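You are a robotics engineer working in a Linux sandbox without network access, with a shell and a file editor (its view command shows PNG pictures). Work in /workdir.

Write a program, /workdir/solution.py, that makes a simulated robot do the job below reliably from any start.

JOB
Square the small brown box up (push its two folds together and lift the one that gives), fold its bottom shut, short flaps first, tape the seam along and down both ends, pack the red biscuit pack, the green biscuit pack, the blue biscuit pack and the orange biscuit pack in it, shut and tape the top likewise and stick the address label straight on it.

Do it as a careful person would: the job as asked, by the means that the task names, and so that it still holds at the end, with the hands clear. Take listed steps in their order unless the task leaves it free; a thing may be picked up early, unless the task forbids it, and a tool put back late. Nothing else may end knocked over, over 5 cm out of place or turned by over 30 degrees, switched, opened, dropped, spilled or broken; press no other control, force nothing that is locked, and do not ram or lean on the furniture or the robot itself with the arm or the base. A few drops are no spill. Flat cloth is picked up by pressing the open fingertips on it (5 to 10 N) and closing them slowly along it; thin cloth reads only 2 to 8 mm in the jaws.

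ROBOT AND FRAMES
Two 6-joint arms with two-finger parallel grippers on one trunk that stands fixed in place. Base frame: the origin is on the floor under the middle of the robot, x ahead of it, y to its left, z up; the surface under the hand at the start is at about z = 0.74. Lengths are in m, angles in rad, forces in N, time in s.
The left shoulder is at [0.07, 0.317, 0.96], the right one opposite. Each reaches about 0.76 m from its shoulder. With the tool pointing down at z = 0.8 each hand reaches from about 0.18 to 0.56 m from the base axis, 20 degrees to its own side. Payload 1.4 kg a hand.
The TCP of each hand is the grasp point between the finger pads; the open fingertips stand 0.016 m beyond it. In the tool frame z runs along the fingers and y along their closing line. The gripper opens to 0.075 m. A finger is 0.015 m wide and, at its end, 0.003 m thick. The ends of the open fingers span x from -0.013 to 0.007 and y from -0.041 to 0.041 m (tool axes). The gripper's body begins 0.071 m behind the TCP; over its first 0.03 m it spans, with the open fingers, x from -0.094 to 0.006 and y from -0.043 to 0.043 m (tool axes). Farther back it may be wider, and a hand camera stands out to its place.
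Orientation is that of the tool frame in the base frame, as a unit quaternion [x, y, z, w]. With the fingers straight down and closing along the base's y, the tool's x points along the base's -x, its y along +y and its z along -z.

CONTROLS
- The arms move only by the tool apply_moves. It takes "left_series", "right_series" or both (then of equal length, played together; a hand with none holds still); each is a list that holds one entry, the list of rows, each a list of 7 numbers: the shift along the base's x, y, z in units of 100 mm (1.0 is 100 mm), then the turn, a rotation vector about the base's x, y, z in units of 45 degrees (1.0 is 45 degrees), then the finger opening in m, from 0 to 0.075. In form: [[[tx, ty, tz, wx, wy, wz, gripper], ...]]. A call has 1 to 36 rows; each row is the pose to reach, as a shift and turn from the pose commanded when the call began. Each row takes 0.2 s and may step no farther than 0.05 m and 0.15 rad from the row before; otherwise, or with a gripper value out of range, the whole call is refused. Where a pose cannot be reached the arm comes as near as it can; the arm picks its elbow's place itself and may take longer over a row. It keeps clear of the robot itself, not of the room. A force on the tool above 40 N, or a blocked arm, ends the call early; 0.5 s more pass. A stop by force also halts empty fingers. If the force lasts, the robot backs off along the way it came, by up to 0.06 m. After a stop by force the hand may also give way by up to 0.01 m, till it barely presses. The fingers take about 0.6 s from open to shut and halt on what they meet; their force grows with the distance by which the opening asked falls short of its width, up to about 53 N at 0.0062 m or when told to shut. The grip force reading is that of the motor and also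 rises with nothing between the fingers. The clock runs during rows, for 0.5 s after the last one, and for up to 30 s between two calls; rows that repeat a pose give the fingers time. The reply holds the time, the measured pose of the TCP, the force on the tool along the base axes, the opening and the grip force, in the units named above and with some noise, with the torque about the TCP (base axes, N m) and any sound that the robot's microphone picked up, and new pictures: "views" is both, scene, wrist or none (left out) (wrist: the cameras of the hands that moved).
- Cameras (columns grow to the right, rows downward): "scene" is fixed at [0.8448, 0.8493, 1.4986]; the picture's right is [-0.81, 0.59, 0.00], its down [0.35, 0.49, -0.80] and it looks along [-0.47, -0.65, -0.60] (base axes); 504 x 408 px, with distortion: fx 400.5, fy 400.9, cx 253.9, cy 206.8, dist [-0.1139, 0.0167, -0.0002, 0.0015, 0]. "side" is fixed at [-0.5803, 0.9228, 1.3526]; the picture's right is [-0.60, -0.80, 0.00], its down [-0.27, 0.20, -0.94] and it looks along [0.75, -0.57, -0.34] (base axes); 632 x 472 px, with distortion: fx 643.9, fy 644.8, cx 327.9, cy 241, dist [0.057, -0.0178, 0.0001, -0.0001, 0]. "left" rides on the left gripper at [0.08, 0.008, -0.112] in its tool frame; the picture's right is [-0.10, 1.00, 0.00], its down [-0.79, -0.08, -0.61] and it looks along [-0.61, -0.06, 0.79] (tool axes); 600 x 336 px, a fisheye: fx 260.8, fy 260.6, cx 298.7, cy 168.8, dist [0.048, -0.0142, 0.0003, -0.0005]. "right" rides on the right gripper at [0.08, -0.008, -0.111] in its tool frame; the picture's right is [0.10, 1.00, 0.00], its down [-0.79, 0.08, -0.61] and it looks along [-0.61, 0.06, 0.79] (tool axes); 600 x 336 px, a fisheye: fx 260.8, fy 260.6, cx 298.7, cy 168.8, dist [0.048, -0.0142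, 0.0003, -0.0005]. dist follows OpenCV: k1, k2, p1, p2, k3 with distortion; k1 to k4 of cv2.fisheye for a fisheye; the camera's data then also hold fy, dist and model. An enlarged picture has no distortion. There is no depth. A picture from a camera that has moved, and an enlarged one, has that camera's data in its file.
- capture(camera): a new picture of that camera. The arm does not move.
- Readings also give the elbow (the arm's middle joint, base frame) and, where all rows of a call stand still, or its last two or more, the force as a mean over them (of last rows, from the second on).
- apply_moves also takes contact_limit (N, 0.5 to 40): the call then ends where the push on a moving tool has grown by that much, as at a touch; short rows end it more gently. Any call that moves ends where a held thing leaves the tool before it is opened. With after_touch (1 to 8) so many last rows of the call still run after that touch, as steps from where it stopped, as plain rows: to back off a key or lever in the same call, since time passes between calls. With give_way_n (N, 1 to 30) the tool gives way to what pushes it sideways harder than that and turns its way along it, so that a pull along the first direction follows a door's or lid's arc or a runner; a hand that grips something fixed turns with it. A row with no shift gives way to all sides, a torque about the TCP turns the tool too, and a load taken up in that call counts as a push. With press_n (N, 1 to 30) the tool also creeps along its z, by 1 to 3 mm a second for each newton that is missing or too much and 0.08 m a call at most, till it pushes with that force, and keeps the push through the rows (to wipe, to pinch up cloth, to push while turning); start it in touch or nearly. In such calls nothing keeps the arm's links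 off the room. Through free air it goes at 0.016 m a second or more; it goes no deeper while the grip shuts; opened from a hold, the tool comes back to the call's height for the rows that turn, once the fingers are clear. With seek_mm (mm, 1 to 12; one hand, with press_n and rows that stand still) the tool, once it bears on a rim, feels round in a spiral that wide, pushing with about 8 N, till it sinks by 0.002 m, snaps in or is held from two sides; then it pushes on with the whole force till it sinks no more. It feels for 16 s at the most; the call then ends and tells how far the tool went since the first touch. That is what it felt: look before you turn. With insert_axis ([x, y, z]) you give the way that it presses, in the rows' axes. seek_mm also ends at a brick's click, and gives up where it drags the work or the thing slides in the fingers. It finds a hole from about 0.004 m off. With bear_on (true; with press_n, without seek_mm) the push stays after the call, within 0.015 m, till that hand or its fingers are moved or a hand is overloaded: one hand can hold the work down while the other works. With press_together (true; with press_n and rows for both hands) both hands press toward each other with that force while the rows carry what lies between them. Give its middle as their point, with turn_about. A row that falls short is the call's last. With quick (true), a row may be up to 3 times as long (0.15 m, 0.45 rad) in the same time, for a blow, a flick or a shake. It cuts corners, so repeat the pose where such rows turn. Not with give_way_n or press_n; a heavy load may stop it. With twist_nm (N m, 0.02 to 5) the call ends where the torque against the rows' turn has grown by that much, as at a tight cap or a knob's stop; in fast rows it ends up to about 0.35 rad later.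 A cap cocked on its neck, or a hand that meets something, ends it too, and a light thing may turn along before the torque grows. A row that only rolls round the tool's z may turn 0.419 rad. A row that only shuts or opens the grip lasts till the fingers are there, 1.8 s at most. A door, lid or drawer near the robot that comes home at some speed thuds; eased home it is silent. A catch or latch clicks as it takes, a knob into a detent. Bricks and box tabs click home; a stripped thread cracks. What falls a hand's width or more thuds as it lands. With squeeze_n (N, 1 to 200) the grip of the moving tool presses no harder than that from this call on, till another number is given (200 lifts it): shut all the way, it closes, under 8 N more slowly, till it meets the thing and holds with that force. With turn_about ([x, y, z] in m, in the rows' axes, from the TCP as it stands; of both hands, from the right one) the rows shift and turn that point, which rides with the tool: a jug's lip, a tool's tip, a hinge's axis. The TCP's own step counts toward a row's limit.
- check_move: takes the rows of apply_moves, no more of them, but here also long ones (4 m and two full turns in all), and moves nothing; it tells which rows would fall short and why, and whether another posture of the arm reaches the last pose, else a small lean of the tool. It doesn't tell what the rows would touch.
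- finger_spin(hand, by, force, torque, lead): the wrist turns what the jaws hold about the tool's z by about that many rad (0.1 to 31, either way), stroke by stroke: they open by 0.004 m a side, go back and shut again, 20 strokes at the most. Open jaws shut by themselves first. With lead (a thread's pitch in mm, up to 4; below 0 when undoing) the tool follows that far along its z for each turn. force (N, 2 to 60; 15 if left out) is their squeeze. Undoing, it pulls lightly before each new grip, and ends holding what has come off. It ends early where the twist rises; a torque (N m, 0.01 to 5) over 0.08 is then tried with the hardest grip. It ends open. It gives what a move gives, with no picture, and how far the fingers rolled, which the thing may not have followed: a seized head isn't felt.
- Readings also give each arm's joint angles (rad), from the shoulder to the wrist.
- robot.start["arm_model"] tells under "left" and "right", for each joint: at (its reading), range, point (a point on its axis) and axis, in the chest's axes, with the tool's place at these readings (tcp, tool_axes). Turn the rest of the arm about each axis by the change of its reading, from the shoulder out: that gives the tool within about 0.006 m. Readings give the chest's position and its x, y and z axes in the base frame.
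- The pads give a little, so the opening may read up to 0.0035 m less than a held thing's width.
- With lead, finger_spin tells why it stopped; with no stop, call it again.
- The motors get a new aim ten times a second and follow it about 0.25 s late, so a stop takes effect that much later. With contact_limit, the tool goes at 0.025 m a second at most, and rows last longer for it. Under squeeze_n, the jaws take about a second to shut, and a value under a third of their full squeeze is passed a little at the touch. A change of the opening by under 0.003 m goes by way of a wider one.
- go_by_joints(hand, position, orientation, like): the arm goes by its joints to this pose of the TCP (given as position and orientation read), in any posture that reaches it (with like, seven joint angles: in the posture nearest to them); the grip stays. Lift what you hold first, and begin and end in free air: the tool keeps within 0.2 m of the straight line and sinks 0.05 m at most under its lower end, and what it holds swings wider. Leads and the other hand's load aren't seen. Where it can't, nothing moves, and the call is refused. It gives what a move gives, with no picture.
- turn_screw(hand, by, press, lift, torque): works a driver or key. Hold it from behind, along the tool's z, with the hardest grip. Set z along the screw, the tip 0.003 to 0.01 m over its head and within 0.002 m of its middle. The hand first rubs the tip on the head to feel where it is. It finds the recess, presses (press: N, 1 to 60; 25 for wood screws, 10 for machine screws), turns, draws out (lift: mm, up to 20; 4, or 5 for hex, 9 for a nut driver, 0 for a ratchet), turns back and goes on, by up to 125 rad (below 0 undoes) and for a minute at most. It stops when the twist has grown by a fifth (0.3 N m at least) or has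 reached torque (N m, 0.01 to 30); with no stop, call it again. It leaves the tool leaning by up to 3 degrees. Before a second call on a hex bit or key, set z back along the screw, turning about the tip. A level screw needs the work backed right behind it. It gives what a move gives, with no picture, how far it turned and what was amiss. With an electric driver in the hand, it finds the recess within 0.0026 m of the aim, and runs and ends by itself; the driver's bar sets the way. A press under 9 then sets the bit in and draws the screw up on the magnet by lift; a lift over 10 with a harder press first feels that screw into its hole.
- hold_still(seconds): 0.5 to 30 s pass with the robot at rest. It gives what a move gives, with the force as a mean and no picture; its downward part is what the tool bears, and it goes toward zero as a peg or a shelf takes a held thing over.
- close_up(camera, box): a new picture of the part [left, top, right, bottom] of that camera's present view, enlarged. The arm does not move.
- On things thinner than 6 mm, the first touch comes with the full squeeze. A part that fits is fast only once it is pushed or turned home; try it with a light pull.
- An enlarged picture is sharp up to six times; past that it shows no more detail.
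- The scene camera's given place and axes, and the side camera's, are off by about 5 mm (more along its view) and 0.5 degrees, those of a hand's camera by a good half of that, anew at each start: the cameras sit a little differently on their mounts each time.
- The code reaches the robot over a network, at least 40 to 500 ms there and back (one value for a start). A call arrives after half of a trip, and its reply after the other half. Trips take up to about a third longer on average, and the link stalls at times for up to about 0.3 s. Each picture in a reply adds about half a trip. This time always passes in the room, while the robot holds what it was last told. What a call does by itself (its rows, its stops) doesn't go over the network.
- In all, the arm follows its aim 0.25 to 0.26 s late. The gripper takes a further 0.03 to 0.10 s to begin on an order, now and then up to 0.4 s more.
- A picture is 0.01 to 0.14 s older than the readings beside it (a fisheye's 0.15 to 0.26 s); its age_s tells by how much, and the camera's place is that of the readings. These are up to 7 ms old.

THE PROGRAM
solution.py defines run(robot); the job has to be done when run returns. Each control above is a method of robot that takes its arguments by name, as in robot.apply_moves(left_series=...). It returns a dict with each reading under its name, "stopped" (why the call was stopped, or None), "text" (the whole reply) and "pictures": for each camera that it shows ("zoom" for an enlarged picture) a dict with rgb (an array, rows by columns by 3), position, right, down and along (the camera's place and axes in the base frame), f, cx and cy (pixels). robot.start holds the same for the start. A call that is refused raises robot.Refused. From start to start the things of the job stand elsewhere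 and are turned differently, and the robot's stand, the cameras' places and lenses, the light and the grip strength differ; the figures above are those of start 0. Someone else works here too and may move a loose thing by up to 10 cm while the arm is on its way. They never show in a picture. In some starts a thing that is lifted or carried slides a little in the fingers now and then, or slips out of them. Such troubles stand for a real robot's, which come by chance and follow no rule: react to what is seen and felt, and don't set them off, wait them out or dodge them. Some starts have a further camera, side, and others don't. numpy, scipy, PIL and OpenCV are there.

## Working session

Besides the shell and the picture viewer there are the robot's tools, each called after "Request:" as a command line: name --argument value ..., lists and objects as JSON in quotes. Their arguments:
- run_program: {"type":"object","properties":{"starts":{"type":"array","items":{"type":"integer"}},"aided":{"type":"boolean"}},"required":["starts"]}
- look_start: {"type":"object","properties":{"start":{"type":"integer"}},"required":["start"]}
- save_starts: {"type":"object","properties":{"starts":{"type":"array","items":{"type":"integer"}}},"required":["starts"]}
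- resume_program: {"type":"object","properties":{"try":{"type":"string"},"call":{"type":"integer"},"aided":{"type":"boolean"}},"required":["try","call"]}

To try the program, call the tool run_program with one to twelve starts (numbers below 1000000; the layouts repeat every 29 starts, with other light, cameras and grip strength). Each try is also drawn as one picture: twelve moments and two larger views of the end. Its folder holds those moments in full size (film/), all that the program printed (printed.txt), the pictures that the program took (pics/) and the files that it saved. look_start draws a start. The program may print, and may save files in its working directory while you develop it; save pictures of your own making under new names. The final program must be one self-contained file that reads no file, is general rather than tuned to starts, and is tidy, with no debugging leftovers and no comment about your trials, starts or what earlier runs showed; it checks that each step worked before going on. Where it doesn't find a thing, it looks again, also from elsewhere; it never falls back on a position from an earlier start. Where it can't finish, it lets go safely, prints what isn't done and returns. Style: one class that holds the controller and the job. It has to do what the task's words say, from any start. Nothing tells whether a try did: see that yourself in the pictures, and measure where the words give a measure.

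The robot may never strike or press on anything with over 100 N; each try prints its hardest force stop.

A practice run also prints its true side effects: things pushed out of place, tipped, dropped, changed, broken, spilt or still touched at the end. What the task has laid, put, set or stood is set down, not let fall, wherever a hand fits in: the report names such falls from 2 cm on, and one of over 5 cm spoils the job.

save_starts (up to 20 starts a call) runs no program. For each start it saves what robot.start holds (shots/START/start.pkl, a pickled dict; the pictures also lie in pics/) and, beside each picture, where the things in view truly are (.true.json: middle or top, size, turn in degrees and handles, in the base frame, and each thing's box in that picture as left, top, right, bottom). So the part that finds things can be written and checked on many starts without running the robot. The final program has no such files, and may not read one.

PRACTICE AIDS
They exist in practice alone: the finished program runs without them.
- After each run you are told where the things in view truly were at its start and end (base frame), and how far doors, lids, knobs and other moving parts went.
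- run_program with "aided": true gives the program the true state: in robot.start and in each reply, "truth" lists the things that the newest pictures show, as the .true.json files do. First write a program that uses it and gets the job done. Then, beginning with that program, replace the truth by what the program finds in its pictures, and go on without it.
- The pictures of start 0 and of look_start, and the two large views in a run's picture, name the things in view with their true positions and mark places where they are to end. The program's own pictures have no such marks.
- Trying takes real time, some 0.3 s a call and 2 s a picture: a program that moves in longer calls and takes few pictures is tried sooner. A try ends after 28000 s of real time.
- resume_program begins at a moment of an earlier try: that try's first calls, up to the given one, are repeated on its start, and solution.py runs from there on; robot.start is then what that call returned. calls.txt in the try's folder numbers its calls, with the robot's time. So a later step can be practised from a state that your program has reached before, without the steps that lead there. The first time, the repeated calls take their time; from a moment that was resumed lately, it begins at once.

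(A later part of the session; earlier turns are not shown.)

```bash
cd /workdir && cat src/40_start.py src/50_box.py src/60_flaps.py
```

```text
    # ------------------------------------------------------------------ getting ready

    def park(self):
        self.sync(self.left, np.array([0.09, 0.58, 0.99]), aim(86, 12))
        self.sync(self.right, np.array([0.25, -0.33, 1.02]), aim(-8, 15))

    def watch(self, arm):
        """The pose from which a hand's camera overlooks the middle of the table."""
        return np.array([0.28, 0.26 * arm.side, 1.0]), aim(-35 * arm.side, 25)

    def stand_back(self):
        """Lift both hands clear and take them to their watching poses."""
        for arm in self.arms:
            p, axes = arm.aim[:2]
            back = p - 0.03 * axes[:, 2]
            high = back * FLAT + max(back[2], 0.96) * UP
            self.go(arm, (back, None, None, ZERO), self.easy(arm, high, axes))
        for arm in self.arms:
            self.swing(arm, *self.watch(arm))
            self.sync(arm, *self.watch(arm))

    def expect_box(self, at, yaw, lying=0, rack=0.0, upper=(0, 0, 0, 0), lower=0, loose=(3, 3, 3, 3), doubt=1.0):
        """The box stands on its lower flaps, or lies with its upper end towards (-1) or away from (1) the robot."""
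        height = self.CARD + 0.075 * cos(rack) if lying else 0.05 if lower else 0.048 + self.FLAP
        flat = abs(rack) > 80
        spread = np.array([0.008, 0.008, 0.001, 3, 0.4, 0.4]) * [doubt, doubt, 1, doubt, 1, 1]
        self.expect("box", [*at[:2], self.TABLE + height], yaw, ry(90 * lying), spread, [rack, *upper] + [lower] * 4,
                    [0.5] * 9 if flat else [1.5 if lower else 4, *loose] + [1.5] * 4)

    def search_table(self, name, area, radius, turn):
        """Find a thing for the first time, near the pictures' area or else with all cameras."""
        if self.find(area, name, radius, turn):
            return
        for arm in self.arms:
            self.sync(arm, *self.watch(arm))
        found = self.find(self.shots((*self.fixed, "left", "right"), self.known[name][:3], 0.35), name, radius + 0.1, turn)
        self.park()
        if not found:
            raise RuntimeError(f"cannot find the {name}")

    def survey(self):
        """Find everything on the table."""
        self.park()
        area = self.shots(["scene"], np.array([0.48, -0.35, 0.78]), 0.26)
        self.expect("gun", (0.39, -0.3, 0.777), 5)
        self.search_table("gun", area, 0.16, 46)
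        x, y = self.known["gun"][:2]
        self.expect("feeder", (x + 0.14, y - 0.135, 0.823))
        self.search_table("feeder", area, 0.12, 46)
        self.expect("tape board", (x + 0.095, y - 0.055, 0.744))
        self.search_table("tape board", area, 0.1, 46)
        area = self.shots(["scene"], np.array([0.47, 0.06, 0.75]), 0.27)
        self.expect_box((0.47, 0.06), 0, -1, -88)
        self.search_table("box", area, 0.14, 180)
        area = self.shots(["scene"], np.array([0.47, 0.46, 0.77]), 0.24)
        for name in self.PACKS:
            self.expect(name, (0.47, 0.46, 0.767))
            self.search_table(name, area, 0.2, 90)
        self.expect("pack board", [*np.mean([self.known[name][:2] for name in self.PACKS], 0), 0.744])
        self.search_table("pack board", area, 0.05, 90)

    def calibrate(self):
        """Look at the things from several postures, which tells the errors of arms and cameras."""
        for arm in self.arms:
            good = 0
            for q in self.CALIBRATION:
                self.swing(arm, *self.forward(arm, np.array(q) * DEG, self.known)[:2])
                good += self.fit(self.shots([arm.name]), list(self.things), self.SURE) > self.SURE
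            self.swing(arm, *self.watch(arm))
            if good < 3:
                raise RuntimeError(f"cannot calibrate the {arm.name} arm")
        right = self.outline(self.solids("tape board", self.known))[0][:, 1].max()
        left = self.outline(self.solids("pack board", self.known))[0][:, 1].min()
        self.corridor = right, left
        self.spot = np.array([0.43, max(min(0.03, left - 0.2), right + 0.16), 0])

    # ------------------------------------------------------------------ squaring and turning the box

    def drag(self, top, shift, turn, tilt, forward, depth, push, skew=0.0):
        """Move the box over the table with a fingertip of each hand on its top."""
        def way(arm, share, height, force=0):
            spoke = rz(skew + turn * (share - 0.5)) @ EY * 0.088 * arm.side
            axes = rz(turn * (share - 0.5) * (0.5 if forward else 1)) @ inward(arm, tilt, forward)
            along = unit(shift + np.cross(turn * DEG * UP, spoke))
            return *by_tip(axes, top + share * shift + spoke + height * UP), 0, force * (push[0] * along - push[1] * UP)

        self.both(lambda arm: way(arm, 0, 0.04))
        self.both(lambda arm: way(arm, 0, -depth), step=0.012)
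        self.both(lambda arm: [way(arm, share, -depth, 1) for share in np.linspace(0, 1, 7)], step=0.012, turn=2.9)
        self.both(lambda arm: way(arm, 1, 0.05))

    def slide(self):
        """Bring the flat blank between the boards, with the fold that gives to the right."""
        right, left = self.corridor
        goal = np.array([self.known["tape board"][0] - 0.1,
                         right + 0.186 + np.clip((left - right - 0.372) / 2 + 0.005, 0.04, 0.055), 0])
        for _ in range(10):
            self.come_to("box", ("scene", "left", "right"), lambda: self.both(lambda arm: (
                *by_tip(inward(arm, 15), self.known["box"][:3] + [-0.03, 0.11 * arm.side, 0.09]), 0)))
            middle, yaw = self.known["box"][:3] * FLAT, wrap(self.known["box"][3])
            if abs(yaw) < 4 and norm(goal - middle) < 0.012:
                return
            turn = -np.clip(yaw, -50, 50)
            shift = goal - middle + EY * (abs(yaw + turn) > 10) * ((left + right) / 2 - goal[1])
            self.drag(middle + 0.752 * UP, shift, turn, 15, 0, 0.008, (3, 1))
            self.expect_box(middle + shift, yaw + turn, -1, -88)
        raise RuntimeError("the blank does not slide into place")

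    def square(self):
        """Push the folds together, lift the one that gives, and fold it past square so that it stays there."""
        left, right, yaw = self.left, self.right, self.known["box"][3]
        frame = rz(yaw)
        out, middle = -frame[:, 1], self.known["box"][:3] * FLAT + self.TABLE * UP
        stop, stop_axes = by_tip(frame @ inward(left, 25), middle - 0.199 * out)
        cradle, axes = by_tip(frame @ inward(right, 15), middle + 0.196 * out + 0.011 * UP, -0.0075)
        self.move((stop + 0.05 * UP, stop_axes, 0), (cradle + 0.05 * UP, axes, 0.015))
        self.move([(stop + 0.015 * UP,), (stop - 0.008 * UP,)], [(cradle + 0.015 * UP,), (cradle - 0.016 * UP,)],
                  step=0.008)
        self.go(right, (right.aim[0] - 0.03 * out,), step=0.008)
        for arm, force in ((left, 3 * out - 5 * UP), (right, -5 * out - 3 * UP)):
            arm.aim = (self.pose(arm)[0], *arm.aim[1:3], force)
            arm.course = self.inverse(arm, *arm.aim[:2])[0]
        self.move((None, None, None, 10 * out - 6 * UP), (None, None, None, -10 * out - 3 * UP), hold=1)
        stop, pivot = self.pose(left)[0], self.pose(right)[0] - 0.15 * out - 0.005 * UP
        self.go(right, (right.aim[0] + 0.025 * UP, None, None, -10 * out), step=0.006)
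        for force in (15, 19, 22, 25, 28):
            self.move((None, None, None, force * out - 6 * UP), (None, None, None, -force * out), hold=1)
            if self.opened((stop + pivot + 0.15 * out) / 2, yaw):
                break
        else:
            self.move((None, None, None, 8 * out - 6 * UP), (pivot + 0.15 * out, None, None, -8 * out), step=0.006)
            raise RuntimeError("the fold does not give")

        def fold(angle, force):
            tilt = np.interp(angle, [20, 88, 150], [15, 40, 50])
            return pivot + 0.15 * (cos(angle) * out + sin(angle) * UP), frame @ inward(right, tilt), None, force

        steps = [(20, 10, 0), (30, 6, 0), (45, 3.5, 0.5), (60, 2.5, 1.5), (75, 2, 3), (88, 2, 4)]
        self.move([(None, None, None, min(push, 4) * out - 4 * UP) for _, push, _ in steps],
                  [fold(angle, -push * out - down * UP) for angle, push, down in steps], step=0.01)
        self.go(left, (stop + 0.02 * (UP - out), None, None, ZERO), (stop - 0.06 * out + 0.1 * UP,),
                (stop - 0.17 * out + 0.17 * UP,), step=0.015)
        over = 148
        self.go(right, *[fold(angle, -(over - angle) / 30 * (out + UP) - 2.5 * UP) for angle in np.linspace(88, over, 8)],
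                *[fold(angle, -2 * UP) for angle in np.linspace(over, 88, 8)], step=0.012)
        top = right.aim[0]
        self.go(right, (top + 0.02 * UP + 0.01 * out, None, None, ZERO), (top + 0.04 * UP + 0.08 * out,), step=0.012)
        self.expect_box(pivot - 0.11 * out, yaw, -1)
        self.see("box")
        if abs(self.known["box"][6]) > 12:
            raise RuntimeError("the box does not stay square")

    def opened(self, middle, yaw):
        """Whether the pushed blank's layers have parted."""
        self.expect("box", [*middle[:2], 0.758], yaw, ry(-90), (0.004, 0.004, 0.004, 1, 1, 2),
                    [-84] + [0] * 8, [4] + [0.5] * 8)
        return self.glance("box") and self.known["box"][6] > -83

    def tip(self, lying, x, ahead, low=0.0, **state):
        """Pinch both ends off centre and lift, so that the side facing the robot turns up."""
        def way(arm, point, yaw, forward, gap, force=0.0, lift=0.0):
            axes = rz(arm.side * max(arm.side * yaw, -3)) @ inward(arm, 55, forward)
            out = arm.side * rz(yaw)[:, 1]
            return *by_tip(axes, point + (0.1135 + gap) * out, -0.003 * arm.side), 0, lift * UP - force * out

        def pinch():
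            return self.known["box"][:3] - ahead * rz(self.known["box"][3])[:, 0] - low * UP, self.known["box"][3]

        self.come_to("box", ("scene", "left", "right"), lambda: self.both(
            lambda arm: way(arm, pinch()[0] + 0.1 * UP, pinch()[1], 20, 0.05)))
        (start, yaw), middle, rack = pinch(), *self.known["box"][[2, 6]]
        self.expect_box((x + low, self.spot[1]), 0, lying, rack, **state)
        end = np.array([x, self.spot[1], self.known["box"][2] + ahead])
        height = self.TABLE + np.hypot(end[2] - self.TABLE, middle - self.TABLE) + 0.015
        up = (start + rz(yaw)[:, 0] * (x - start[0])) * FLAT + height * UP
        self.both(lambda arm: way(arm, start, yaw, 50, 0.02))
        self.both(lambda arm: [way(arm, start, yaw, 50, -0.003, force) for force in (0, 3)], step=0.006)
        self.both(lambda arm: [way(arm, start + (up - start) * [share, share, sin(90 * share)], yaw, 50 - 55 * share,
                                   -0.003, 3, 0.5) for share in (0.25, 0.5, 0.75, 1)], step=0.01, hold=2)
        self.both(lambda arm: [way(arm, up + share * (end - up) * FLAT, yaw * (1 - share), -5, -0.003, 3, 0.5)
                               for share in (0.33, 0.67, 1)], step=0.008, turn=2.3, hold=2)
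        self.both(lambda arm: [way(arm, end, 0, -5, gap, force) for gap, force in ((-0.003, 3), (-0.003, 0), (0.04, 0))],
                  step=0.008)
        self.see("box")

    def stand_up(self):
        """Stand the lying tube on its top flaps."""
        self.tip(0, 0.43, 0.035)

    def turn_box(self, goal):
        """Turn the shut box on the table to that yaw."""
        for _ in range(5):
            middle, yaw = self.known["box"][:3], self.known["box"][3]
            shift = (self.spot - middle) * FLAT
            if abs(goal - yaw) < 7 and norm(shift) < 0.03:
                return
            turn = np.clip(1.2 * (goal - yaw), -70, 70)
            self.drag(middle + 0.05 * UP, shift, turn, 25, 20, 0.002, (1, 1.5), max(0, yaw + turn / 2 - 35))
            self.see_flaps([89] * 4, [1] * 4, True, middle + 0.8 * shift, yaw + 0.7 * turn, 2.5)
        raise RuntimeError("the box does not turn")

    def turn_across(self):
        self.turn_box(0)

    def turn_along(self):
        self.turn_box(85)

    def lay_down(self):
        self.tip(1, 0.43, 0.055, 0.015, upper=[90] * 4, loose=[1] * 4)

    def set_upright(self):
        self.tip(0, 0.4, 0.05, lower=90)

    # ------------------------------------------------------------------ shutting the flaps

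    def take_frame(self):
        """The middle of the standing box's rim, and its axes: x away from the robot, y along the seam."""
        self.rim, self.frame = self.known["box"][:3] + 0.048 * UP, rz(self.known["box"][3])

    def at_short(self, arm, angle, force=0.0):
        """A fingertip on the outside of a short flap."""
        out = arm.side * self.frame[:, 1]
        along, normal = UP * cos(angle) - out * sin(angle), out * cos(angle) + UP * sin(angle)
        axes = self.frame @ inward(arm, np.interp(angle, [0, 90, 140], [50, 25, 5]), 8 * (arm.side < 0))
        tip = self.rim - self.CARD * UP + 0.11 * out - 0.025 * self.frame[:, 0] + 0.045 * along + 0.006 * normal
        return *by_tip(axes, tip), 0, -force * normal

    def at_far(self, angle, grip=0.0, force=ZERO, radius=0.05, y=0.086):
        """The left hand's pinch on the side of the far long flap."""
        flap = self.frame @ ry(-angle)
        tip = self.rim + self.frame @ [0.075, y, 0] + flap @ [self.CARD / 2, 0, radius]
        return *by_tip(flap @ aim(-90, 69), tip, 0, 0.008), grip, force

    def at_near(self, angle, force=0.0, up=0.0):
        """The right fingertips on the outside of the near long flap."""
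        flap = self.frame @ ry(angle)
        tip = self.rim + self.frame @ [-0.075, 0, up] + flap @ [-self.CARD - 0.002 * cos(angle), 0, 0.06]
        return *by_tip(self.frame @ aim(30, np.interp(angle, [0, 90], [60, 50])), tip), 0, force * flap[:, 0]

    def astride(self, angle, force=0.0, up=0.0, y=0.04, tilt=55):
        """The open left hand with one finger on the far long flap and, once that is flat, one on the near."""
        flap = self.frame @ ry(-angle)
        tip = self.rim + self.frame @ [0.0765, y, up] + flap @ [self.CARD, 0, 0.055]
        return *by_tip(self.frame @ aim(-90, tilt), tip, 0.024), 0.045, -force * flap[:, 0]

    def see_flaps(self, upper, loose, wide=False, at=None, yaw=None, doubt=1.0):
        """Look at the standing box, whose upper flaps should be at these angles."""
        if at is None:
            at, yaw = self.rim, heading(self.frame[:, 0])
        self.expect_box(at, yaw, 0, 0, upper, self.lower, loose, doubt)
        found = self.see("box") if wide else self.glance("box")
        self.take_frame()
        return found

    def fold_shorts(self):
        """Fold both short flaps well past flat, so that they spring back less."""
        def ready():
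            self.take_frame()
            self.both(lambda arm: (*self.easy(arm, self.at_short(arm, -25)[0] + 0.06 * UP, self.at_short(arm, -25)[1]), 0))

        self.lower = 90 if self.known["box"][2] < 0.82 else 0
        self.come_to("box", ("scene", "left", "right"), ready)
        self.take_frame()
        over = 130 if self.lower else 135
        self.both(lambda arm: self.at_short(arm, -25))
        self.both(lambda arm: [self.at_short(arm, angle, 1.5) for angle in np.linspace(-25, over, 15)], step=0.008, hold=2)
        self.both(lambda arm: [self.at_short(arm, angle) for angle in np.linspace(over, 60, 8)], step=0.008)
        side = self.frame[:, 1]
        self.move((self.left.aim[0] + 0.08 * UP + 0.07 * side, self.frame @ inward(self.left, 50, 20)),
                  (self.right.aim[0] + 0.08 * UP - 0.02 * side, self.frame @ inward(self.right, 45, 15)))
        self.see_flaps((0, 67, 0, 67), (3, 8, 3, 8), True)
        if min(self.known["box"][[8, 10]]) < 45:
            raise RuntimeError("the short flaps do not stay folded")

    def tow(self, x, yaw, angle):
        """Move and turn the box by its pinched far flap."""
        rim, start, way = self.rim, heading(self.frame[:, 0]), []
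        for share in np.linspace(0, 1, 5):
            self.rim = rim + share * ([x, self.spot[1] - 0.01, 0] - rim) * FLAT
            self.frame = rz(start + share * (yaw - start))
            way.append(self.at_far(angle))
        self.go(self.left, *way, step=0.012, turn=3.4)

    def fold_longs(self):
        """Fold the long flaps over the short ones, and end with the left hand holding both down."""
        left, right = self.left, self.right
        self.move([self.at_far(15, 0.045, radius=0.09, y=0.16), self.at_far(0, 0.045, radius=0.07, y=0.15)],
                  (self.rim + [-0.06, -0.2, 0.12], aim(10, 30)))
        self.go(left, self.at_far(0, 0.045), step=0.01)
        self.go(left, self.at_far(0), hold=4, squeeze_n=30)
        if not 0.001 < self.width(left) < 0.008:
            raise RuntimeError("missed the far flap")
        self.tow(0.41, 28, 0)
        self.see_flaps((0, 67, 0, 67), (3, 8, 3, 8))
        away = self.frame[:, 0]
        p, axes = by_tip(self.frame @ aim(-85, -33.5), self.rim + self.frame @ [-0.025, 0.055, 0])
        above = [(p + 0.06 * UP, rot(-6 * self.frame[:, 1]) @ axes, 0, ZERO),
                 (p + 0.11 * UP - 0.01 * away, rot(-18 * self.frame[:, 1]) @ axes, 0)]
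        self.go(right, *above[::-1])
        self.go(right, (p - 0.006 * UP, axes, 0, -2 * UP), step=0.01)
        self.go(left, *[self.at_far(angle, 0, -3 * UP) for angle in (0, 15, 30, 43)], step=0.008, turn=3.4)
        self.go(right, *above, (self.rim + [-0.02, -0.17, 0.13], aim(60, 50)), step=0.015)
        self.go(left, *[self.at_far(angle, 0, -3 * UP) for angle in (50, 55)], step=0.008, turn=3.4)
        self.tow(0.44, 58 + 100 * max(0, self.spot[1] - 0.03), 55)
        self.see_flaps((52, 87, 0, 87), (6, 4, 3, 4))
        away, angles = self.frame[:, 0], (0, 10, 20, 30, 45, 60, 75, 90)
        self.go(right, self.at_near(-25, up=0.04), self.at_near(-20), step=0.015)
        self.move([self.at_far(np.interp(angle, [35, 60], [55, 50]), 0, -3 * UP - 5 * cos(angle) * (angle > 0) * away)
                   for angle in angles],
                  [self.at_near(angle, 6 * (angle > 0)) for angle in angles], step=0.008)
        self.go(right, (None, None, None, -9 * UP))
        self.go(left, self.at_far(50), self.at_far(40), *[self.at_far(38, 0.03)] * 3,
                self.at_far(38, 0.03, radius=0.08, y=0.14), step=0.01)
        self.go(left, self.astride(25, up=0.05, y=0.1), step=0.012)
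        self.see_flaps((32, 90, 88, 90), (8, 2, 4, 2))
        if self.known["box"][9] < 78:
            raise RuntimeError("the near flap is not down")
        self.go(left, self.astride(25, up=0.04), self.astride(25), step=0.012)
        self.go(left, *[self.astride(*step) for step in ((36, 1), (48, 2), (60, 3.5), (75, 5), (90, 6), (90, 11))],
                step=0.008)
        self.go(right, (right.aim[0] + 0.04 * UP - 0.03 * away, None, None, ZERO),
                (self.rim + [-0.02, -0.22, 0.08], aim(60, 45)))
        self.go(left, self.astride(90, 11, tilt=28), self.astride(90, 20, tilt=28))
        if not self.see_flaps([88] * 4, (4, 2, 4, 2)) or min(self.known["box"][[7, 9]]) < 80:
            raise RuntimeError("the long flaps are not flat")
```

```bash
cd /workdir && cat src/70_tape.py src/80_pack.py src/90_run.py
```

```text
    # ------------------------------------------------------------------ taping

    def grab_gun(self, reverse):
        """Take the lying gun by its handle; the reversed grip is the one to tape with."""
        right = self.right
        right.grasp = (np.array([0.04, 0, -0.006]), aim(180, -12)) if reverse else (
            np.array([0.035, 0, -0.006]), aim(0, 15))

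        def above():
            p, axes = self.carrying(right, *self.placed("gun"))
            self.swing(right, *self.easy(right, p + 0.07 * UP, axes), 0.055)

        self.come_to("gun", ("scene", "right"), above)
        p, axes = self.carrying(right, *self.placed("gun"))
        self.go(right, (p + 0.04 * UP, axes), (p,), step=0.015, hold=1)
        self.go(right, (None, None, 0), hold=4, squeeze_n=200)
        if not 0.017 < self.width(right) < 0.03:
            raise RuntimeError("missed the gun's handle")
        self.grasped(right, "gun", 4, np.array([0.1175, 0.0255, 0]))

    def put_gun(self, place, yaw):
        """Set the gun down on its side, from just over that place."""
        right = self.right
        self.go(right, *[self.carrying(right, place + height * UP, rz(yaw)) for height in (0.03, 0)], step=0.015)
        self.let_go(right, 0.055)
        self.go(right, self.easy(right, right.aim[0] + 0.08 * UP, right.aim[1]))
        self.expect("gun", place, yaw)
        self.see("gun", ("scene", "right"))

    def shift_gun(self, place, yaw):
        self.grab_gun(False)
        right, (start, frame) = self.right, self.placed("gun")
        self.gun_home = self.gun_home or (start, heading(frame[:, 0]))
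        turn = wrap(yaw - heading(frame[:, 0]))
        self.go(right, *[self.carrying(right, start + share * (place - start) + 0.035 * UP, rz(share * turn) @ frame)
                         for share in (0, 0.33, 0.67, 1)], step=0.015)
        self.check_grasp(right, "gun", ("scene", "right"))
        self.put_gun(place, yaw)

    def gun_stand(self):
        """Where the gun lies between the seams: across the arm, so that both grips reach it."""
        place = self.known["tape board"][:3] * FLAT + [-0.095, -0.073, 0.777]
        return place, np.clip(heading(place - [0.06, -0.3, 0]) + 97, 62, 85)

    def turn_gun(self):
        self.shift_gun(*self.gun_stand())

    def return_gun(self):
        self.shift_gun(*self.gun_home)

    def gun_upright(self, place, steep, yaw):
        """The tool pose that puts the roller at place, with the handle's axis that steep."""
        return self.carrying(self.right, place, rz(yaw) @ ry(steep) @ rx(90), self.ROLLER)

    def fetch_gun(self):
        right = self.right
        self.grab_gun(True)
        self.go(right, self.easy(right, right.aim[0] + 0.1 * UP, right.aim[1]), step=0.015)
        self.check_grasp(right, "gun", ("scene", "right"))
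        self.swing(right, *self.gun_upright(np.array([0.5, self.spot[1] - 0.26, 0.9]), 75, -45), turn=4.6, step=0.025)
        self.check_grasp(right, "gun", ("scene", "right"))

    def roller(self):
        """The roller's middle: how far along the seam from its start, how high over the rim, how far aside."""
        x, y, z = (self.carried(self.right, self.ROLLER)[0] - self.rim) @ self.frame
        return np.array([y + 0.1135, z, x])

    def roll(self, along, height, steep, force=(0, 0), free=(1, 1, 1), close=1.0, tries=1):
        """Move the roller, and learn from how it misses along the free directions."""
        right, seam = self.right, self.frame[:, 1]
        for _ in range(tries):
            t, z, x = self.miss + [along, height, 0]
            p, axes = self.gun_upright(self.rim + self.frame @ [x, t - 0.1135, z], steep, heading(-seam))
            self.go(right, (p, axes, 0, force[0] * seam + force[1] * UP), step=0.006, turn=2.9)
            error = ([along, height, 0] - self.roller()) * free
            self.miss = self.miss + 0.7 * error
            if np.abs(error).max() < close:
                break
        return self.roller()

    def step_aside(self):
        """Take the left hand off the seam and hold the box at its far edge."""
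        away, seam = self.frame[:, 0], self.frame[:, 1]
        p, axes = by_tip(self.frame @ ry(40) @ aim(-90, 17), self.rim + 0.058 * away + 0.002 * UP)
        self.go(self.left, (None, self.frame @ aim(-90, 38), None, ZERO), (self.left.aim[0] + 0.04 * UP + 0.03 * seam,),
                (p + 0.04 * UP + 0.03 * seam + 0.02 * away, axes, 0))
        self.go(self.left, (p + 0.02 * UP,), (p,), (p, axes, 0, -10 * UP), step=0.012)

    def tape_seam(self):
        """Roll the tape up one end, along the seam and down the other end, and cut it there."""
        right, wall, top = self.right, (0, 1, 1), (1, 0, 1)
        self.go(right, self.gun_upright(self.rim + self.frame @ [0, -0.175, 0.01], 87, heading(-self.frame[:, 1])))
        self.check_grasp(right, "gun", ("scene", "left", "right"))
        right.lever, self.miss = right.grasp[1].T @ (self.ROLLER - right.grasp[0]), ZERO
        self.roll(-0.035, -0.044, 87, close=0.004, tries=4)
        self.roll(-0.014, -0.046, 87, free=wall)
        start = self.roll(-0.012, -0.046, 87, (1.5, 0), wall, 0.004, 4)[0]
        for height in (-0.04, -0.028, -0.016, -0.006):
            self.roll(start, height, 87, (5, 0), wall)
        self.roll(start, -0.002, 87, free=wall)
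        self.roll(start - 0.004, 0.024, 87, close=0.006, tries=2)
        self.roll(start + 0.024, 0.024, 85, close=0.005, tries=3)
        self.roll(start + 0.025, 0.016, 85, free=top)
        level = self.roll(start + 0.026, 0.014, 85, (0, -1.5), top)[1]
        for along in (0.035, 0.05):
            self.roll(start + along, level, 85, (0, -5), top)
        self.roll(start + 0.052, level, 85, (0, -8), (0, 0, 1))
        self.step_aside()
        for along, steep in ((0.08, 80), (0.11, 75), (0.15, 60), (0.19, 45), (0.215, 37), (0.228, 37)):
            self.roll(start + along, level, steep, (0, -5), top)
        self.roll(start + 0.23, level, 37, free=top)
        end = start + 0.251
        self.roll(end + 0.008, level + 0.003, 37, close=0.006, tries=2)
        self.roll(end + 0.006, -0.008, 37, close=0.005, tries=3)
        self.roll(end, -0.009, 37, free=wall)
        end = self.roll(end - 0.002, -0.01, 37, (-1.5, 0), wall)[0]
        for height in (-0.02, -0.032, -0.042):
            self.roll(end, height, 37, (-5, 0), wall)
        for steep in (47, 55, 63):
            self.roll(end, -0.044, steep, (-4.5, 0), wall)
            if "snap" in self.reply["text"]:
                break
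        self.roll(end, -0.044, steep, free=ZERO)
        self.roll(0.28, -0.042, steep, free=ZERO)

    def leave_gun(self):
        """Lift both hands off the box and lay the gun on its stand."""
        left, right, (place, yaw) = self.left, self.right, self.gun_stand()
        self.go(right, self.gun_upright(self.rim + self.frame @ [0, 0.157, 0.045], 67, heading(-self.frame[:, 1])),
                self.gun_upright(np.array([0.46, self.spot[1] - 0.23, 0.95]), 75, -45))
        self.go(left, (left.aim[0] + 0.05 * UP + 0.03 * self.frame[:, 0], None, None, ZERO))
        self.swing(right, *self.carrying(right, place + 0.1 * UP, rz(yaw)), turn=4.6, step=0.025)
        self.check_grasp(right, "gun", ("scene", "right"))
        self.put_gun(place, yaw)
        self.swing(left, *self.watch(left))
        self.swing(right, *self.watch(right))

    def check_tape(self):
        """The seam must differ in colour from the card on both sides, wherever a camera sees it."""
        self.see_flaps([89] * 4, [1] * 4, True)
        points = self.rim + np.array([[(x, y, self.CARD) for x in (-0.011, 0.011, -0.052, 0.052)]
                                      for y in np.linspace(-0.095, 0.095, 9)]) @ self.frame.T
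        contrast = np.full(len(points), np.nan)
        for shot in self.shots((*self.fixed, "left", "right"), self.rim, 0.16):
            camera, rgb = self.camera(shot), cv2.blur(shot["rgb"], (3, 3)) + 5.0
            if unit(camera[0] - self.rim)[2] > 0.25:
                pixel = np.moveaxis(self.project(shot, camera, points), -1, 0)[::-1]
                warmth = map_coordinates(np.log(rgb[..., 0] / rgb[..., 2]), pixel, order=1)
                clear = map_coordinates(self.clear(shot), pixel, order=0).all(1)
                contrast = np.fmax(contrast, np.where(clear, warmth[:, :2].min(1) - warmth[:, 2:].mean(1), np.nan))
        self.contrast = contrast
        if (contrast < 0.12).sum() > 1:
            raise RuntimeError("the tape does not cover the seam")

    # ------------------------------------------------------------------ packing

    def grab_pack(self, name, grasps):
        """Take a pack with the first of these grasps that the arm reaches."""
        left = self.left

        def grip():
            middle, frame = self.placed(name)
            for left.grasp in grasps:
                for turn in (0, 180):
                    p, axes = self.carrying(left, middle, frame @ rz(turn))
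                    if self.inverse(left, p, axes)[1] > 0.1 and self.inverse(left, p, axes)[0][2] > 0.6:
                        return p, axes, turn
            raise RuntimeError(f"the {name} pack is out of reach")

        self.come_to(name, ("left",), lambda: self.swing(left, *self.easy(left, grip()[0] + 0.1 * UP, grip()[1]), 0.072))
        p, axes, turn = grip()
        self.things[name] = self.things[name] @ rz(turn)
        self.go(left, (p + 0.04 * UP, axes), (p, axes), step=0.015, hold=1)
        self.go(left, (None, None, 0), hold=5, squeeze_n=25)
        if not 0.043 < self.width(left) < 0.06:
            raise RuntimeError(f"missed the {name} pack")
        self.grasped(left, name, 0.9)
        self.go(left, (p + 0.04 * UP, axes), (p + 0.08 * UP,))

    def bring_near(self, name):
        """Set a pack that has an awkward grip on the freest spot within easy reach."""
        left, (board, board_axes) = self.left, self.placed("pack board")
        taken = np.vstack([self.outline(self.solids(other, self.known))[0] for other in self.things if other != name])
        spots = [np.array([x, y, 0.759]) for y in np.arange(0.22, 0.5, 0.01)
                 for x in np.arange(self.known["tape board"][0] - 0.14, 0.48, 0.01)]
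        spot = max(spots, key=lambda spot: norm((taken - spot)[:, :2]).min())
        spot[2] += 0.008 * (np.abs((spot - board) @ board_axes)[:2] < [0.1, 0.14]).all()
        frame = self.carried(left)[1]
        self.go(left, *[self.carrying(left, spot + height * UP, frame) for height in (0.08, 0.02, 0)], step=0.015)
        self.let_go(left, 0.072)
        self.go(left, (left.aim[0] + 0.1 * UP,))
        self.expect(name, spot, heading(frame[:, 0]))

    def pack(self, name, far, side):
        """Set a pack on the box's floor, in the far or near row, at the left (1) or right (-1) end."""
        left = self.left
        end = (np.array([0, -0.041, 0.018]), aim(-90, -6)) if side > 0 else (np.array([0, 0.039, 0.018]), aim(-90, 3))
        slanted = [by_tip(ry(lean) @ aim(-90, tilt), np.array([0, 0.0007 * tilt, 0.003]))
                   for lean, tilt in sorted(product(range(-20, 21, 5), range(-40, 41, 10)),
                                            key=lambda pair: 4 * abs(pair[0]) + abs(pair[1]))]
        self.grab_pack(name, [end] + slanted)
        if norm(turn_of(left.grasp[1].T @ end[1])) > 5 or norm(left.grasp[0] - end[0]) > 0.015:
            self.bring_near(name)
            self.grab_pack(name, [end])
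        self.go(left, self.easy(left, left.aim[0] * FLAT + 0.98 * UP, left.aim[1]))
        lean = -15 if far else 3

        def at(x, y, z, lean=lean):
            return self.easy(left, *self.carrying(left, self.rim * FLAT + self.frame @ [x, y, z], self.frame @ ry(lean)))

        def above():
            self.take_frame()
            self.swing(left, *at(0, y_in, 0.97, 0))

        x, y, y_in = 0.035 if far else -0.021, 0.056 if side > 0 else -0.052, 0.045 if side > 0 else -0.042
        self.come_to("box", ("scene", "right"), above)
        self.take_frame()
        self.check_grasp(left, name, ("left",))
        self.go(left, at(0, y_in, 0.92, 0), at(0.4 * x, y_in, 0.85), at(x, y_in, 0.82), at(x, y, 0.8), step=0.015)
        self.go(left, at(x, y, 0.749 + 0.019 * cos(lean) + 0.025 * abs(sin(lean))), step=0.01, hold=1)
        self.let_go(left, 0.059)
        self.go(left, at(x, y - 0.004 * side, 0.81), at(0.3 * x, y_in, 0.87, lean / 2), at(0, y_in, 0.95, 0), step=0.015)
        self.expect(name, self.rim * FLAT + self.frame @ [x, y, 0.766], heading(self.frame[:, 0]),
                    spread=(0.006, 0.004, 0.003, 4, 3, 3))
        if not self.glance(name, ("scene", "left")) or self.known[name][2] > 0.775:
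            raise RuntimeError(f"the {name} pack does not lie flat in the box")

    def fill(self):
        self.swing(self.right, *self.watch(self.right))
        for name, far, side in zip(self.PACKS, (True, True, False, False), (1, -1, 1, -1)):
            self.pack(name, far, side)

    # ------------------------------------------------------------------ the label

    @staticmethod
    def level(tip, yaw, pitch=28):
        """The right hand on its side, with its fingers over and under a level edge."""
        z, x = rz(yaw) @ ry(pitch) @ EX, -rz(yaw) @ EY
        return tip - 0.016 * z - 0.002 * x, np.column_stack([x, np.cross(z, x), z])

    def take_label(self):
        """Pinch the label's free end and peel it off the feeder."""
        right = self.right

        def at(ahead, up, pitch=28):
            middle, frame = self.placed("feeder")
            return self.level(middle + frame @ [ahead - 0.047, 0, up - 0.001], self.known["feeder"][3], pitch)

        self.swing(self.left, np.array([0.31, 0.42, 1.0]), aim(-50, 25))
        self.swing(right, *at(-0.04, 0.07), 0.034)
        self.come_to("feeder", ("right",), lambda: self.go(right, at(-0.04, 0.03), at(-0.03, 0.005)))
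        self.go(right, at(-0.012, 0), at(0, 0), step=0.008, hold=1)
        self.go(right, (None, None, 0), hold=5, squeeze_n=20)
        if self.width(right) > 0.002:
            self.go(right, (None, None, 0.034), hold=2)
            raise RuntimeError("the fingers met the feeder")
        self.go(right, at(0, 0.015), step=0.005)
        self.go(right, at(0.005, 0.05), at(0.015, 0.09), step=0.008)
        self.go(right, at(0.015, 0.15, 15), step=0.012)

    def stick_label(self):
        """Set the label's free end on the box and lower the rest, along the seam and beside it."""
        right = self.right

        def at(angle, up=0.0, back=0.0):
            ahead = -self.frame[:, 1]
            end = self.rim + self.frame @ [-0.028, -0.057, self.CARD]
            tip = end + 0.102 * (sin(angle) * UP - cos(angle) * ahead) + up * UP - back * ahead
            return self.level(tip, heading(ahead))

        def above():
            self.take_frame()
            self.swing(right, *at(41, 0.04), turn=4.6, step=0.025)

        self.come_to("box", ("scene", "left"), above)
        self.take_frame()
        self.go(right, at(41, 0.02), at(41), *[at(angle) for angle in (30, 20, 10, 2)], step=0.006)
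        self.go(right, (*at(2, 0.005), 0.01), hold=2)
        self.go(right, at(2, 0.006, 0.015), at(2, 0.008, 0.04), step=0.005)
        self.go(right, at(2, 0.06, 0.05))
        self.expect("label", self.rim + self.frame @ [-0.028, 0, 0.003], heading(self.frame[:, 1]),
                    spread=(0.008, 0.008, 0.002, 4, 1, 1))
        if not self.glance("label", radius=0.04):
            raise RuntimeError("the label is not on the box")

    def press_label(self):
        """Press the label on with the fingertips, and take the hands away."""
        right, (middle, frame) = self.right, self.placed("label")
        axes = rz(heading(-self.frame[:, 1])) @ aim(0, 12)
        for along in (-0.04, 0, 0.04):
            p = by_tip(axes, middle + along * frame[:, 0])[0]
            self.go(right, (p + 0.02 * UP, axes, 0.04))
            self.go(right, (p,), (p, None, None, -5 * UP), step=0.008, hold=2)
            self.go(right, (p + 0.02 * UP, None, None, ZERO))
        self.stand_back()

    # ------------------------------------------------------------------ the job

    def steps(self):
        shut = [self.fold_shorts, self.fold_longs, self.fetch_gun, self.tape_seam, self.leave_gun, self.check_tape]
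        return [self.survey, self.calibrate, self.slide, self.square, self.stand_up, self.turn_gun, *shut,
                self.turn_across, self.lay_down, self.set_upright, self.fill, *shut,
                self.return_gun, self.turn_along, self.take_label, self.stick_label, self.press_label]
```

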